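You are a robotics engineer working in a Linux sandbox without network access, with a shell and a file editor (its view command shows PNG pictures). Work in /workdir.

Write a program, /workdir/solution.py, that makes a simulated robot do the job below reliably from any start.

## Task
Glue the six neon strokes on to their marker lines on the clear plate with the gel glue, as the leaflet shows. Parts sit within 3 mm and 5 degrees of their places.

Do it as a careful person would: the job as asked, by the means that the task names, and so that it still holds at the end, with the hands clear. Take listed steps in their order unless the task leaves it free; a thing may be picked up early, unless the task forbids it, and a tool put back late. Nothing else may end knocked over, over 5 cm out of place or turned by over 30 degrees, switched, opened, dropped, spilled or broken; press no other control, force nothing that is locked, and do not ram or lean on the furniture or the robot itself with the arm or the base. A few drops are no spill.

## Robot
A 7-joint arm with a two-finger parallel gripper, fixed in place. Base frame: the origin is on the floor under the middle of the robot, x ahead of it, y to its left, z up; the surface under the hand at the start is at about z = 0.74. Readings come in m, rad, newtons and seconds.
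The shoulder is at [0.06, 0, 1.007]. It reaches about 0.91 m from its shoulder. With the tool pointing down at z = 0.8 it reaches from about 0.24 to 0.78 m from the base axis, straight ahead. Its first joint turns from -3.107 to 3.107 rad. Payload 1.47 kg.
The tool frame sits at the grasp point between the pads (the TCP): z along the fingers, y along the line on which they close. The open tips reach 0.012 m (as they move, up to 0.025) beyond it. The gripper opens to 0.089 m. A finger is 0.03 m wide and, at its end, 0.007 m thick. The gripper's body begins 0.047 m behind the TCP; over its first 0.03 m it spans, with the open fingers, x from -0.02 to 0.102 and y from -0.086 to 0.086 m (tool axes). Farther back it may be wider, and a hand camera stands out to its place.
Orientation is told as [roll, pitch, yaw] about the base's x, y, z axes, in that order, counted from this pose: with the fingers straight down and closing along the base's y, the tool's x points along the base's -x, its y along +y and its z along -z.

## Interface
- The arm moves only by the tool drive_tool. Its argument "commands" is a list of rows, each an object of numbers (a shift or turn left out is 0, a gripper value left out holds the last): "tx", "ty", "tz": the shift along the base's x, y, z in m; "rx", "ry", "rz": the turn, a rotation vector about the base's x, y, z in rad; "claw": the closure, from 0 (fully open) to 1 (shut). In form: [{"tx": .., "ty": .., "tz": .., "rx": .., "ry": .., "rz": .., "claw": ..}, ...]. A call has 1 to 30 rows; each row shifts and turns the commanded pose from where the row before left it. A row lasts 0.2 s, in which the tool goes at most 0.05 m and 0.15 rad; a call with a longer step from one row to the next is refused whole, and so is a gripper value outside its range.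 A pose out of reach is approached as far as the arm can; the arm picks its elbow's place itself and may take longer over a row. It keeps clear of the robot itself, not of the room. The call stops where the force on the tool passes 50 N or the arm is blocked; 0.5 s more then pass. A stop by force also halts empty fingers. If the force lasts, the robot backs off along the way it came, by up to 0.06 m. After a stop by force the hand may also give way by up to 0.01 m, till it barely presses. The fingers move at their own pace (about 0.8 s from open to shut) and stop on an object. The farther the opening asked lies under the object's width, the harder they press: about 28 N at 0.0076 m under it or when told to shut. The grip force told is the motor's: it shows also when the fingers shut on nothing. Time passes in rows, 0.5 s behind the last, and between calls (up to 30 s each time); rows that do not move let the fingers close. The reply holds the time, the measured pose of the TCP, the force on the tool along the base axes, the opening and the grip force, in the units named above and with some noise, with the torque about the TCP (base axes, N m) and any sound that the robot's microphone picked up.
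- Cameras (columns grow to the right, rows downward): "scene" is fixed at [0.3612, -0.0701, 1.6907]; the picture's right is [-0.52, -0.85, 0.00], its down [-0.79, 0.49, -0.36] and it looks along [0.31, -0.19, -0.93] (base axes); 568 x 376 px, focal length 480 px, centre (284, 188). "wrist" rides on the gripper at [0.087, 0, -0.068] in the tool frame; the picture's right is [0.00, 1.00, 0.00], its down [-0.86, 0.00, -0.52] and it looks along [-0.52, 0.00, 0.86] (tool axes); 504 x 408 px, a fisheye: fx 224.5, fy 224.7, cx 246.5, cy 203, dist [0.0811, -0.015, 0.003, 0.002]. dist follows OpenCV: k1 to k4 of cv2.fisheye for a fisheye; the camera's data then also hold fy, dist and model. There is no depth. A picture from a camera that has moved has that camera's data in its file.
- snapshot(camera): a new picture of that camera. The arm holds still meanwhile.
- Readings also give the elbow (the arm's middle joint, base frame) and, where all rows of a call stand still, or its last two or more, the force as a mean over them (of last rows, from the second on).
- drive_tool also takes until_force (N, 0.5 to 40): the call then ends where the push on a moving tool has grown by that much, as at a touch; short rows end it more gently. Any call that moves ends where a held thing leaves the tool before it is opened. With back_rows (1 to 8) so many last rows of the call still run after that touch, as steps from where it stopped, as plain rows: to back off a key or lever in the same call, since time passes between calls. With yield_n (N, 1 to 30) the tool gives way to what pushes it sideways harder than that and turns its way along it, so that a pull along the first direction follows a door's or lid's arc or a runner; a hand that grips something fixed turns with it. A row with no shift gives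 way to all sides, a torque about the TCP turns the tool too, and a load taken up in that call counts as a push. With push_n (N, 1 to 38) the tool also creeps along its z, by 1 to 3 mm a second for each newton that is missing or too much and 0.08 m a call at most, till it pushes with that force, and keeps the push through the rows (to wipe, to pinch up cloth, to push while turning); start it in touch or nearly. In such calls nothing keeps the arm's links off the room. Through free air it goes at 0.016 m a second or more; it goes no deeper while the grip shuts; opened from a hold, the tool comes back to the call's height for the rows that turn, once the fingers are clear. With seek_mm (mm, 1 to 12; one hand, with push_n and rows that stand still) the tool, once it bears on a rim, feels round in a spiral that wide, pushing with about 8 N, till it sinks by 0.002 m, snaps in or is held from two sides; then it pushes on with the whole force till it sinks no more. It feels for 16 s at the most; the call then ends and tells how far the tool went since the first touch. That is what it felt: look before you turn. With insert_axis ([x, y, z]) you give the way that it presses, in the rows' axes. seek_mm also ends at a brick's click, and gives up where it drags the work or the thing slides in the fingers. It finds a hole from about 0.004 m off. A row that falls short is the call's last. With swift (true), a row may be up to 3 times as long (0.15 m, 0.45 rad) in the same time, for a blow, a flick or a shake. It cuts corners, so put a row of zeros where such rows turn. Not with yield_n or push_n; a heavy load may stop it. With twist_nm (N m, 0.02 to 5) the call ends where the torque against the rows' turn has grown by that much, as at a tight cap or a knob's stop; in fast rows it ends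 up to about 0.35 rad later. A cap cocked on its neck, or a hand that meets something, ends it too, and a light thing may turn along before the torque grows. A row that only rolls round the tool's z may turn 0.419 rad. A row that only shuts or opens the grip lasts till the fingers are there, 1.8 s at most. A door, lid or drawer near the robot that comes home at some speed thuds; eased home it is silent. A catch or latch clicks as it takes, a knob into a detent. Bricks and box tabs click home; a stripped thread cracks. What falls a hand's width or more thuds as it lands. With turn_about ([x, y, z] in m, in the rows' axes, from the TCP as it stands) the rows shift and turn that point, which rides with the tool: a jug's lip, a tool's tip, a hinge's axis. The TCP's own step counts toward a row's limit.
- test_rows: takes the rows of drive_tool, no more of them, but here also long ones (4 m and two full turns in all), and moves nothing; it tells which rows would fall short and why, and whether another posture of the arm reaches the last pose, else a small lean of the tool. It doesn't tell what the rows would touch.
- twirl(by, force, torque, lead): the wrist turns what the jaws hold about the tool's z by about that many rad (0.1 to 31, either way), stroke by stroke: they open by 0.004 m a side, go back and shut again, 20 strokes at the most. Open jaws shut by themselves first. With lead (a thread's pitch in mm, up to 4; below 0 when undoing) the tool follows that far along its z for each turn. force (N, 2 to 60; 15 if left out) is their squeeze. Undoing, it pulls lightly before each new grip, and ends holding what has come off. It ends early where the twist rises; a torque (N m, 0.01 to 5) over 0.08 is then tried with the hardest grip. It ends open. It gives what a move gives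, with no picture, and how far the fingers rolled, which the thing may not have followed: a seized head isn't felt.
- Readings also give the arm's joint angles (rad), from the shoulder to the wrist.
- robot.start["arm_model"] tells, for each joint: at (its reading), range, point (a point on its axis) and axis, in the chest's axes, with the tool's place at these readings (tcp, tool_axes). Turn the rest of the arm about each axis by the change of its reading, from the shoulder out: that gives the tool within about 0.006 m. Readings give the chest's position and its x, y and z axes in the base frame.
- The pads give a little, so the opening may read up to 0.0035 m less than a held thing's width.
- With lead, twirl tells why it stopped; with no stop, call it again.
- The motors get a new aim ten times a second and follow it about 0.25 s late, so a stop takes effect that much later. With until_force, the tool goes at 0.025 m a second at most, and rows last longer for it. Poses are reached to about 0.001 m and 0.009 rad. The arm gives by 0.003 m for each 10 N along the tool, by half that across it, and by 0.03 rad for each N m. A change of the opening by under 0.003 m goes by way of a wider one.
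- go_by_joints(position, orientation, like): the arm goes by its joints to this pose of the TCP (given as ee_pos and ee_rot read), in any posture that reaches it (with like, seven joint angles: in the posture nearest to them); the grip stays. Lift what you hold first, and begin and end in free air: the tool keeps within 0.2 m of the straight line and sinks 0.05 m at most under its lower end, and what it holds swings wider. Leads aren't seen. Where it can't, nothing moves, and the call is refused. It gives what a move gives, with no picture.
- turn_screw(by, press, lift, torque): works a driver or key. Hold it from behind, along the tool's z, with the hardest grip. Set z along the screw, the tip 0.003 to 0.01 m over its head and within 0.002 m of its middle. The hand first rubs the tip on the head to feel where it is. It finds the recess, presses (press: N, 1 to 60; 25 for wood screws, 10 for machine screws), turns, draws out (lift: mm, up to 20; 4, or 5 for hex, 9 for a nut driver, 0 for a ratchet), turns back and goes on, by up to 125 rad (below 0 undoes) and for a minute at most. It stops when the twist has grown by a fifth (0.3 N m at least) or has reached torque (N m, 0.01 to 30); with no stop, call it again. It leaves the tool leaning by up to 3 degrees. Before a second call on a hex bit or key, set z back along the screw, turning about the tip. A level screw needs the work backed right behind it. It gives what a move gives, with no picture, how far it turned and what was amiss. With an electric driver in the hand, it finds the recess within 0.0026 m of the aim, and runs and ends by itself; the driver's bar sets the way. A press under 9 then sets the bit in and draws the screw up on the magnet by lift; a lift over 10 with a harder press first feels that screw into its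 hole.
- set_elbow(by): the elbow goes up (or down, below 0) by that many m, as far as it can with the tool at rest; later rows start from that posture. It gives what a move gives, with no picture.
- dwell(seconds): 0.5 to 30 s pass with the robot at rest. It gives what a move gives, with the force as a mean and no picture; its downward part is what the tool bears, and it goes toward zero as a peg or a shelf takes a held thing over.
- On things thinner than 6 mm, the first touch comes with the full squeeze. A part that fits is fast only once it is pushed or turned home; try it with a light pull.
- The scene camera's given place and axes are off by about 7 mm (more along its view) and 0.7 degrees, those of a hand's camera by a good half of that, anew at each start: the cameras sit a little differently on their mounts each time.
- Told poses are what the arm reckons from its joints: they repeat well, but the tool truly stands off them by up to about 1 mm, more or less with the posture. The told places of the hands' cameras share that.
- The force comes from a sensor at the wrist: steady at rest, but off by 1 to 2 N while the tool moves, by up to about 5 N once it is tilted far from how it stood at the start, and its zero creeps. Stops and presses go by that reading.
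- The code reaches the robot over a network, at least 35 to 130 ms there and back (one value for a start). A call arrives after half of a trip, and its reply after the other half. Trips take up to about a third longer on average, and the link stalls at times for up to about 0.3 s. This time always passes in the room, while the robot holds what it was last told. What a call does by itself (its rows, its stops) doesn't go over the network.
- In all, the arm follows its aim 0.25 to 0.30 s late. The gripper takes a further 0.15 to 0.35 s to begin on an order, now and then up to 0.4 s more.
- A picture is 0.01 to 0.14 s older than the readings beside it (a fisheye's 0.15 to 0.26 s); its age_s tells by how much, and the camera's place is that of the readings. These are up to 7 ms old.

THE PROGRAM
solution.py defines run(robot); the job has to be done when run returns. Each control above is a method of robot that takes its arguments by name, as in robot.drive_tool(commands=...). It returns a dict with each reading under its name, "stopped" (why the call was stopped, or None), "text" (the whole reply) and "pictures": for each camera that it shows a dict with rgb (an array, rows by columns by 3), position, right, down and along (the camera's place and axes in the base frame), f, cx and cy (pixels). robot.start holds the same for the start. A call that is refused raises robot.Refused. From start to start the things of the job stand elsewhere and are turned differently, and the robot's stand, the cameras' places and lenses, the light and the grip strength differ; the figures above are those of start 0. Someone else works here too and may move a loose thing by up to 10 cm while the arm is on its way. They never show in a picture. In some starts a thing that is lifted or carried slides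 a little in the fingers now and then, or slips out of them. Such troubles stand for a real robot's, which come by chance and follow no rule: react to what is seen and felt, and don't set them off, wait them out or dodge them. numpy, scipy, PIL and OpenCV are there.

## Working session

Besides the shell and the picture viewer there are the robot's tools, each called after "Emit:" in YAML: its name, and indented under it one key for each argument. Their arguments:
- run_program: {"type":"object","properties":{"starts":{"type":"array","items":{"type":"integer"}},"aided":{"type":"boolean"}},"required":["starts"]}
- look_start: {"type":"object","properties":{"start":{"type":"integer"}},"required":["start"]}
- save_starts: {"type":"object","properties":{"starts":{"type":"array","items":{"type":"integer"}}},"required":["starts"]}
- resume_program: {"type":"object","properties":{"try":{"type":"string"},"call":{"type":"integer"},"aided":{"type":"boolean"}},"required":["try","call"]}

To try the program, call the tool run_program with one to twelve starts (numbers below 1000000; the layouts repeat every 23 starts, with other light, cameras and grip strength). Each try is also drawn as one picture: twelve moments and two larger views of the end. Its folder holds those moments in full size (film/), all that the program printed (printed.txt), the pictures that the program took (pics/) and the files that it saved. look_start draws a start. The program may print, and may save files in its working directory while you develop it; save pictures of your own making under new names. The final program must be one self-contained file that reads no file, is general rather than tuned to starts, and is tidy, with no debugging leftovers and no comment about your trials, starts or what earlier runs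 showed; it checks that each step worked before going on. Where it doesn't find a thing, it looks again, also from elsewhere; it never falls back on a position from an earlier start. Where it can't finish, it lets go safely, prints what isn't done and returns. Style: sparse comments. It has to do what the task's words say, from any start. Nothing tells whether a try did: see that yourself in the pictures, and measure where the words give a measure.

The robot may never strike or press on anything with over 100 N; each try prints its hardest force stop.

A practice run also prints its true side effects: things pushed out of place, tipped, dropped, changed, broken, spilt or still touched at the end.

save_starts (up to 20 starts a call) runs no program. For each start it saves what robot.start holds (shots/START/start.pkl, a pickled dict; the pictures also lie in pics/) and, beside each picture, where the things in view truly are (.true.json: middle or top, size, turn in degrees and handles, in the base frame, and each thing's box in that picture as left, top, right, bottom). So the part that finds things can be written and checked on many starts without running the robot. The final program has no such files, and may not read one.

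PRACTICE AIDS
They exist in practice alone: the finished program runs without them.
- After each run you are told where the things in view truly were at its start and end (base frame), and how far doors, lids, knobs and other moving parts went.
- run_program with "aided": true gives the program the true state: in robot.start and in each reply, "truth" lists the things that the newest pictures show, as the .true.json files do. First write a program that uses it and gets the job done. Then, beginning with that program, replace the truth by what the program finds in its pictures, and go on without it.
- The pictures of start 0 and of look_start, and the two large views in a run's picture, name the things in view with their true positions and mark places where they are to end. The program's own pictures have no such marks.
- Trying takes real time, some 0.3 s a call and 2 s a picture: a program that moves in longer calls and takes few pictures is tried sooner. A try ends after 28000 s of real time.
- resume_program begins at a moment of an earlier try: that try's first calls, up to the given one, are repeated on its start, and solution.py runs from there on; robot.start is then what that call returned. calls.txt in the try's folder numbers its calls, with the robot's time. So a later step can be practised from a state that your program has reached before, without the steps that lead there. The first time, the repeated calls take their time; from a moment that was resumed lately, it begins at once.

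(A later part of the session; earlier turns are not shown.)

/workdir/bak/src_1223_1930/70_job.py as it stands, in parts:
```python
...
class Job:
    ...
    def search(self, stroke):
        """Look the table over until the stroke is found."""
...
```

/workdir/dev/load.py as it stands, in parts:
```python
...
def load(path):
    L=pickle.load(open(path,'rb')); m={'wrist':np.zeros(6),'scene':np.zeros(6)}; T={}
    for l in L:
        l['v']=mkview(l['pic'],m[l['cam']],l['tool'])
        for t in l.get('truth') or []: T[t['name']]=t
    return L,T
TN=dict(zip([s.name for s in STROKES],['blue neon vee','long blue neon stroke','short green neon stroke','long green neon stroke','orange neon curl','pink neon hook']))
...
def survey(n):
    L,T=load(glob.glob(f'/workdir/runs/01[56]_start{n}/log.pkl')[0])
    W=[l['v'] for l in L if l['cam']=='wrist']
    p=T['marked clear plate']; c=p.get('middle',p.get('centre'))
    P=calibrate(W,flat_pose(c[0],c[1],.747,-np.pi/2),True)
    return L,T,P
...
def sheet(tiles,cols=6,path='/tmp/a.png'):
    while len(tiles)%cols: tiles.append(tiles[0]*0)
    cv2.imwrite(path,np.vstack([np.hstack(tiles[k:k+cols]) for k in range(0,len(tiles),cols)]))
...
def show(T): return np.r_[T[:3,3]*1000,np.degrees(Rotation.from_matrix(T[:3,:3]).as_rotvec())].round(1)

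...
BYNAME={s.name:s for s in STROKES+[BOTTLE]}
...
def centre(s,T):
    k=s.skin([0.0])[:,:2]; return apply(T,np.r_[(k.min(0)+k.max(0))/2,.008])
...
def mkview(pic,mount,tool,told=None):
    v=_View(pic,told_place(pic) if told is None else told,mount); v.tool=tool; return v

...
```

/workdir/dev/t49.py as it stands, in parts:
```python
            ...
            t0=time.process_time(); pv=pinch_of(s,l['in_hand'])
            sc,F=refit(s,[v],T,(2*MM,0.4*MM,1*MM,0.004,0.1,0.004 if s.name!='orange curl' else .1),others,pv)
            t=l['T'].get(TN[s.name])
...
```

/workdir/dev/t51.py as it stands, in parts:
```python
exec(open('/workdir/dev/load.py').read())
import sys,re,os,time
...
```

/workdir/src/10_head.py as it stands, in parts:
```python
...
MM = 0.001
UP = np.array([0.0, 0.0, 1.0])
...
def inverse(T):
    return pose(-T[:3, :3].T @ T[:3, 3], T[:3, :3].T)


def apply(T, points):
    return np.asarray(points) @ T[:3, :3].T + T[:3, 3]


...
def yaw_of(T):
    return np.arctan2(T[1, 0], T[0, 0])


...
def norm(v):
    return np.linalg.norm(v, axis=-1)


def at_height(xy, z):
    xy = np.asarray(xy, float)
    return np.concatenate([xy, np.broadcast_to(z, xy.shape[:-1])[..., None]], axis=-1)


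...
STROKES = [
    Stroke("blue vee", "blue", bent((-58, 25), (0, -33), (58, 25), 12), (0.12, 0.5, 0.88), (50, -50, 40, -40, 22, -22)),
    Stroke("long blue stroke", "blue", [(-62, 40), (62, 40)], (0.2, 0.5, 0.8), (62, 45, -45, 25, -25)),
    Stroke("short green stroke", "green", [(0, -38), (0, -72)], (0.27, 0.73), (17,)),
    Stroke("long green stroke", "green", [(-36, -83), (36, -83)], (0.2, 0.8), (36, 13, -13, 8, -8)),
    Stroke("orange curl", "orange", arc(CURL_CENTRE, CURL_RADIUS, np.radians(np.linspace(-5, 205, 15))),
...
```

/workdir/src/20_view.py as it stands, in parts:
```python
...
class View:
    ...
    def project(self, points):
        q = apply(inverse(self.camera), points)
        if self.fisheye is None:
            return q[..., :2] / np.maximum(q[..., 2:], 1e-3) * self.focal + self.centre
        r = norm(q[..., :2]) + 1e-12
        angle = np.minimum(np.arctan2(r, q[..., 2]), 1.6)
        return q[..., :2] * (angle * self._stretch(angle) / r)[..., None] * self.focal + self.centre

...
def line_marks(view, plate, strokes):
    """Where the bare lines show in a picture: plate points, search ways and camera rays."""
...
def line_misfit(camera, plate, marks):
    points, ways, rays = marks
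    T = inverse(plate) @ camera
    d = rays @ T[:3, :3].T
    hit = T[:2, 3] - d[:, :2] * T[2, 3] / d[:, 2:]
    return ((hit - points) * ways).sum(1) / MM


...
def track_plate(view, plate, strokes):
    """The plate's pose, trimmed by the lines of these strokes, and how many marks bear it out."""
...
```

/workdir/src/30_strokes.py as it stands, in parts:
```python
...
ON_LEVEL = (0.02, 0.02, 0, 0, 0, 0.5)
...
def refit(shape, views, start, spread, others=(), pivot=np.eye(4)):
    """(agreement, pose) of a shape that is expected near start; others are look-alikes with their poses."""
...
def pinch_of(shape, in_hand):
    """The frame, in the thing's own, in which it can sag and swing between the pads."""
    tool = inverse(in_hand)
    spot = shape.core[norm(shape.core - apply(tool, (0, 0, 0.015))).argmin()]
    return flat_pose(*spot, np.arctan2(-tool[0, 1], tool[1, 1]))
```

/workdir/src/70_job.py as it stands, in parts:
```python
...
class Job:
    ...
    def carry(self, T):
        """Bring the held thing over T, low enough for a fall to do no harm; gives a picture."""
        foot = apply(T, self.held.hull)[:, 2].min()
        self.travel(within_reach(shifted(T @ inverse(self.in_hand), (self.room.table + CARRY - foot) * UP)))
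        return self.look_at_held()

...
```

```bash
cd /workdir; cat > dev/t52.py <<'E'
exec(open('/workdir/dev/load.py').read())
import sys,re,os,time
cases=[]
for d in sorted(sum([glob.glob(f'/workdir/runs/{int(a):03d}_*') for a in sys.argv[1:]],[])):
    if not os.path.exists(d+'/log.pkl'): continue
    L=pickle.load(open(d+'/log.pkl','rb')); lines=open(d+'/out.txt').read().split('\n')
    for k,line in enumerate(lines):
        if ' carry ' in line:
            i=int(re.search(r' p(\d+) ',line)[1]); c=L[i]; h=L[i-1]
            if not c['held'] or c['held'] not in TN or i+1>=len(L) or not c['truth']: continue
            cases.append((d[14:],h,c,L[i+1]['plate']))
pickle.dump(cases,open('/tmp/carry.pkl','wb')); print(len(cases))
E
python3 dev/t52.py 21 22 23 24 30 32; cat > dev/t53.py <<'E'
exec(open('/workdir/dev/load.py').read())
rows={}
for d,h,c,P in pickle.load(open('/tmp/carry.pkl','rb')):
    for l in (h,c):
        l['v']=mkview(l['pic'],l['mount'],l['tool'],l.get('told')); l['T']={t['name']:t for t in l['truth']}
    s=BYNAME[c['held']]; n=TN[s.name]; p=c['T'].get('marked clear plate')
    if n not in c['T'] or n not in h['T'] or not p or c['T'][n]['tilt']>1: continue
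    def loc(l,e):
        x=-l['tool'][:3,0]*[1,1,0]; x/=norm(x); return np.array([e@x,e@np.cross(UP,x)])*1000
    others=[(BYNAME[k],Q) for k,Q in c['strokes'].items() if k!=s.name and k in TN]
    T=c['tool']@c['in_hand']; pv=pinch_of(s,c['in_hand'])
    sc,F=refit(s,[c['v']],T,(5*MM,0.3*MM,0,0,0,0.002 if s.name!='orange curl' else .1),others,pv)
    P2=track_plate(c['v'],c['plate'],STROKES[STROKES.index(s):])[0]
    hs,Hh=refit(s,[h['v']],h['strokes'][s.name],ON_LEVEL,others)
    ep=P2[:3,3]-p['centre']; tc=c['T'][n]['centre']
    rows.setdefault(s.name,[]).append(np.r_[loc(h,h['T'][n]['centre']-centre(s,Hh))[0],loc(c,tc-centre(s,T))[0],loc(c,tc-centre(s,F))[0],loc(c,ep),loc(c,tc-centre(s,T)+ep)[0],loc(c,tc-centre(s,F)+ep)[0],(tc[2]-centre(s,T)[2])*1000,(P2[2,3]-.747)*1000,sc])
print('hover, carry A, carry B, plate xy, total A, total B, dz, level, score')
for k,r in rows.items():
    a=np.array(r); print(k,len(r),'\n med ',np.median(a,0).round(2),'\n sd  ',a.std(0).round(2),'\n max ',abs(a).max(0).round(2))
E
python3 dev/t53.py
```

```text
149Traceback (most recent call last):
  File "/workdir/dev/t53.py", line 14, in <module>
    hs,Hh=refit(s,[h['v']],h['strokes'][s.name],ON_LEVEL,others)
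                           ~~~~~~~~~~~~^^^^^^^^
KeyError: 'orange curl'
```

```bash
cd /workdir; sed -i "s/if n not in c\['T'\] or n not in h\['T'\]/if s.name not in h['strokes'] or n not in c['T'] or n not in h['T']/" dev/t53.py; python3 dev/t53.py
```

```text
hover, carry A, carry B, plate xy, total A, total B, dz, level, score
blue vee 26 
 med  [-0.31 -0.53 -0.39 -0.09  0.09 -0.38 -0.48 -0.02 -0.1   0.9 ] 
 sd   [0.47 0.6  0.68 0.58 0.56 0.6  0.67 0.51 0.29 0.06] 
 max  [1.28 1.92 2.61 1.25 1.89 2.39 2.33 1.32 0.7  0.98]
long blue stroke 28 
 med  [ 0.29 -0.27  0.09  0.21 -0.14  0.38  0.49  0.17 -0.    0.97] 
 sd   [ 5.27  0.82  0.79 42.53 44.41 42.23 42.33  1.25  0.32  0.02] 
 max  [ 27.87   1.7    2.05 229.41 174.12 227.79 228.36   4.41   0.7    0.99]
short green stroke 22 
 med  [ 0.2   0.17  0.4  -0.12  0.2   0.41  0.42  0.41 -0.1   0.  ] 
 sd   [0.49 0.49 0.71 0.57 0.42 0.72 0.74 0.65 0.33 0.26] 
 max  [1.17 1.09 2.88 1.38 0.89 1.95 2.62 1.5  0.7  0.92]
long green stroke 19 
 med  [ 0.43  0.71  0.62  0.18  0.32  0.8   0.77  0.27 -0.1   0.89] 
 sd   [0.52 0.7  0.47 0.6  0.83 0.79 0.77 0.53 0.32 0.38] 
 max  [1.71 2.22 1.26 1.6  2.38 2.86 2.86 1.1  0.7  0.99]
orange curl 19 
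 med  [ 0.01 -0.36 -0.3   0.24 -0.17 -0.34 -0.16  0.2  -0.1   0.93] 
 sd   [0.84 0.66 0.56 0.65 0.55 0.97 0.63 0.37 0.3  0.11] 
 max  [2.04 1.7  1.47 1.08 1.13 2.26 1.59 1.   0.7  0.99]
pink hook 14 
 med  [ 0.07  0.1   0.19  0.24  0.11  0.15  0.24 -0.04 -0.    0.94] 
 sd   [0.5  0.59 0.85 4.3  0.57 4.28 4.38 0.47 0.24 0.36] 
 max  [ 1.34  1.    2.3  16.39  1.74 16.3  16.3   0.79  0.5   0.99]
```

```bash
cd /workdir; cat > dev/t54.py <<'E'
exec(open('/workdir/dev/load.py').read())
for d,h,c,P in pickle.load(open('/tmp/carry.pkl','rb')):
    for l in (h,c):
        l['v']=mkview(l['pic'],l['mount'],l['tool'],l.get('told')); l['T']={t['name']:t for t in l['truth']}
    s=BYNAME[c['held']]; p=c['T'].get('marked clear plate')
    if not p: continue
    P2,n=track_plate(c['v'],c['plate'],STROKES[STROKES.index(s):])
    e0,e=(c['plate'][:3,3]-p['centre'])[:2]*1000,(P2[:3,3]-p['centre'])[:2]*1000
    if norm(e)>1.6 or s.name=='pink hook': print(d,s.name,n,e0.round(1),e.round(1),p['centre'],p['yaw'],round(np.degrees(yaw_of(P2)),2))
E
python3 dev/t54.py
```

```text
023_start13 pink hook 12 [ 1.  -0.3] [ 0.8 -0.4] [0.57, -0.18, 0.745] -90.0 -89.72
023_start4 pink hook 8 [-0.8 -1.1] [-0.  -0.2] [0.57, -0.079, 0.745] -90.0 -89.77
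024_start0 pink hook 1 [ 0.1 -0.9] [-0.  -0.6] [0.621, -0.28, 0.745] -90.0 -89.96
024_start0 pink hook 13 [-0.6 -0.6] [ 0.  -0.8] [0.621, -0.28, 0.745] -90.0 -89.98
024_start1 pink hook 11 [-1.2 -0.5] [-0.9  0.2] [0.72, -0.13, 0.745] -90.0 -90.04
024_start14 blue vee 3 [0.6 1.2] [ 2.1 -1.4] [0.57, 0.07, 0.745] -90.0 -89.99
024_start18 pink hook 10 [ 0.2 -0.1] [ 0.2 -0.5] [0.621, -0.18, 0.745] -90.0 -90.06
024_start19 long green stroke 16 [ 0.  -0.3] [-2.4  0.2] [0.57, -0.129, 0.745] -90.0 -90.15
024_start19 pink hook 0 [-0.6  0.3] [-0.6  0.3] [0.57, -0.129, 0.745] -90.0 -89.88
024_start20 pink hook 10 [ 0.  -0.2] [-0.3  0.3] [0.57, -0.23, 0.745] -90.0 -89.63
024_start21 pink hook 9 [-0.  -1.6] [-0.  -0.6] [0.57, -0.03, 0.745] -90.0 -90.01
024_start22 long blue stroke 30 [2.4 0.8] [0.3 2.9] [0.575, -0.128, 0.749] -92.0 -91.88
024_start22 long blue stroke 7 [2.7 3.5] [4.5 3.7] [0.575, -0.128, 0.749] -92.0 -92.14
024_start22 long blue stroke 28 [ 2.1 -0.6] [ 1.1 -1.6] [0.575, -0.128, 0.749] -92.0 -91.53
024_start22 long blue stroke 1 [ 151.4 -231.9] [ 154.  -231.9] [0.427, 0.101, 0.802] -91.0 -90.88
024_start3 blue vee 2 [229.7  26.9] [229.5  31.1] [0.341, -0.257, 0.798] -91.0 -90.03
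024_start3 blue vee 1 [-2.3 -3.1] [-2.6 -3.1] [0.573, -0.227, 0.81] -90.0 -90.05
024_start3 long blue stroke 27 [ 3.  -1.3] [ 0.  -2.4] [0.574, -0.227, 0.749] -90.0 -90.34
024_start3 long blue stroke 0 [174.1   4. ] [174.1   4. ] [0.401, -0.234, 0.802] 91.0 -89.92
024_start9 pink hook 13 [-0.6 -1.2] [ 0.3 -0.9] [0.57, 0.07, 0.745] -90.0 -89.77
030_start16 pink hook 14 [-1.1  0.1] [-0.9  0.1] [0.62, -0.08, 0.745] -90.0 -89.83
030_start3 long green stroke 24 [ 1.2 -0.9] [ 0.9 -1.6] [0.571, -0.231, 0.747] -90.0 -89.79
030_start3 pink hook 3 [ 2.1 -3.6] [  1.1 -16.4] [0.571, -0.232, 0.749] -90.0 -89.25
032_start14 pink hook 8 [ 0.5 -0.3] [ 0.7 -0.3] [0.57, 0.071, 0.745] -90.0 -89.83
032_start16 blue vee 43 [-0.   0.9] [-0.6 -2.1] [0.62, -0.08, 0.745] -90.0 -90.12
032_start16 pink hook 3 [-0.8 -0.1] [-0.5 -0.3] [0.62, -0.079, 0.745] -90.0 -89.82
032_start17 pink hook 8 [-0.1  1.6] [-0.6  0.5] [0.571, -0.13, 0.745] -90.0 -89.97
032_start3 pink hook 4 [-0.1  0.5] [-0.3  0.1] [0.571, -0.229, 0.745] -90.0 -89.9
032_start8 pink hook 3 [ 0.9 -0. ] [0.8 0.9] [0.62, -0.13, 0.745] -90.0 -90.12
```

```bash
cd /workdir; cat > dev/t55.py <<'E'
exec(open('/workdir/dev/load.py').read())
import sys
tiles=[]
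for d,h,c,P in pickle.load(open('/tmp/carry.pkl','rb')):
    if d+':'+c['held'].replace(' ','_') not in sys.argv[1:]: continue
    v=mkview(c['pic'],c['mount'],c['tool'],c.get('told')); s=BYNAME[c['held']]; L=STROKES[STROKES.index(s):]
    P2,n=track_plate(v,c['plate'],L); m=line_marks(v,c['plate'],L); mf=line_misfit(v.camera,P2,m); m0=line_misfit(v.camera,c['plate'],m)
    print(d,n,len(mf),show(inverse(c['plate'])@P2),'\n',m0.round(1),'\n',mf.round(1))
    im=cv2.resize(v.rgb[...,::-1],None,fx=2,fy=2,interpolation=cv2.INTER_CUBIC)
    for q,e in zip(v.project(apply(P2,at_height(m[0],0))),mf): cv2.circle(im,tuple(np.int32(q*2+1)),2,(0,255,0) if abs(e)<.7 else (0,0,255),-1)
    tiles.append(im[::-1,::-1][150:750,150:850].copy())
sheet(tiles,2)
E
python3 dev/t55.py 032_start16:blue_vee 024_start19:long_green_stroke 032_start3:pink_hook 032_start8:pink_hook; grep -B12 -A4 "carry blue vee" runs/032_start16/out.txt | cut -c1-150
```

```text
024_start19 16 27 [-0.5 -2.4  0.   0.   0.  -0. ] 
 [ 3.   2.9  3.1  3.1  3.1  3.1  3.1  3.   3.   3.1  0.3  0.4 -0.4 -0.9 -0.9 -0.9 -1.1 -1.5 -1.9 -0.1  1.1  0.5  1.   0.2  0.4  0.8 -1. ] 
 [ 0.6  0.5  0.7  0.7  0.7  0.6  0.6  0.6  0.6  0.6 -2.1 -2.1  0.2  0.7  0.9  1.2  1.2  0.9  0.5  0.3  1.2 -0.1 -1.1 -0.6 -0.5 -0.1 -0.2]
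032_start16 43 54 [ 3.  -0.6  0.   0.   0.  -0.2] 
 [-2.2  2.1 -2.4  1.5  0.4  0.4  0.4  0.4  0.4  0.5  0.5  0.5  0.5  0.5  0.5  0.6  0.5  0.6  0.6  0.6  0.6  0.5  0.5  0.5  0.6  0.6  0.6  0.6  0.7 -3.4  2.7 -0.5 -0.5
 -0.6 -0.7 -0.6 -0.4 -0.6 -0.6  2.3  2.   0.9  0.1 -1.1  2.9  2.8  1.9  1.7  1.5  1.7  1.6  1.7  1.6  2.4] 
 [-0.3 -0.5  0.  -0.1  0.   0.   0.  -0.  -0.   0.1  0.  -0.   0.  -0.   0.   0.1 -0.   0.   0.  -0.   0.  -0.  -0.1 -0.1 -0.1 -0.1 -0.1 -0.1 -0.  -0.4 -0.4 -1.1 -1.1
 -1.2 -1.3 -1.2 -1.1 -1.2 -1.3  0.1  0.1 -0.2 -0.4 -1.3  0.6  1.2  0.8  0.5  0.3  0.5  0.4  0.4  0.4 -0.6]
032_start3 4 6 [ 0.4 -0.2  0.   0.   0.  -0.1] 
 [-3.4  0.6 -3.   0.6  0.7  0.7] 
 [-3.9  0.1 -3.3  0.3  0.4  0.3]
032_start8 3 4 [-0.9 -0.1  0.   0.   0.  -0. ] 
 [-2.2  0.   0.1 -0.7] 
 [-1.4  0.1  0.1  0.2]
 358.9 p57 dot [ 0.6  0.4 -0. ] [-0.1, 0.0, 0.5]
 363.1 p57 dot [0.3 0.  0.2] [-0.2, 0.3, 0.4]
 366.5 p57 dot [0.1 0.5 0.2] [0.0, 0.2, 0.7]
 368.1 p58 hold glue bottle 0.93 [-0.   0.4  0.7  0.5  0.  -0. ] 0.0257 old err [-0.5  0.8 -0. ] tilt 0 new err [-0.6  0.7  0.7] tilt 0
 368.1 p58 dots seen 3 of 3
 368.1 p58 route 0 0 15
 371.9 p59 hold glue bottle 0.93 [-0.  -0.1  0.8  0.2  0.  -0. ] 0.0257 old err [-0.4  1.  -0.8] tilt 0 new err [-0.6  0.8 -0. ] tilt 0
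 376.9 p59 returned [ 0.2  0.7 -0.2] [-0.1, 0.5, 0.6]
 388.4 p60 over blue vee 0.98 [-0.9 -0.9  0. ] err [-0.9  1.  -0.4] 0 tilt 0 cost 0.25
 392.5 p60 took [ 0.7 -0.4  0.3 -0.1  0.3 -0.1] [-0.4, -0.2, 0.5]
 393.5 p60 route 0 0 15
 397.2 p61 plate 43 [ 3.  -0.6 -0.2]
 397.2 p61 carry blue vee 0 0.0079 err [-1.3  0.5  0. ] -0 tilt 0
 397.2 p61 glue age 38.3
 400.6 p61 down [ 0.5  0.3  0.2  0.1 -0.1 -0.2] [0.3, 0.1, 0.6]
 401.8 p62 plate 44 [-2.9  0.4 -0.1]
 401.8 p62 off TRUE [ 1. -3.  0.] 0.0 tilt 0
```

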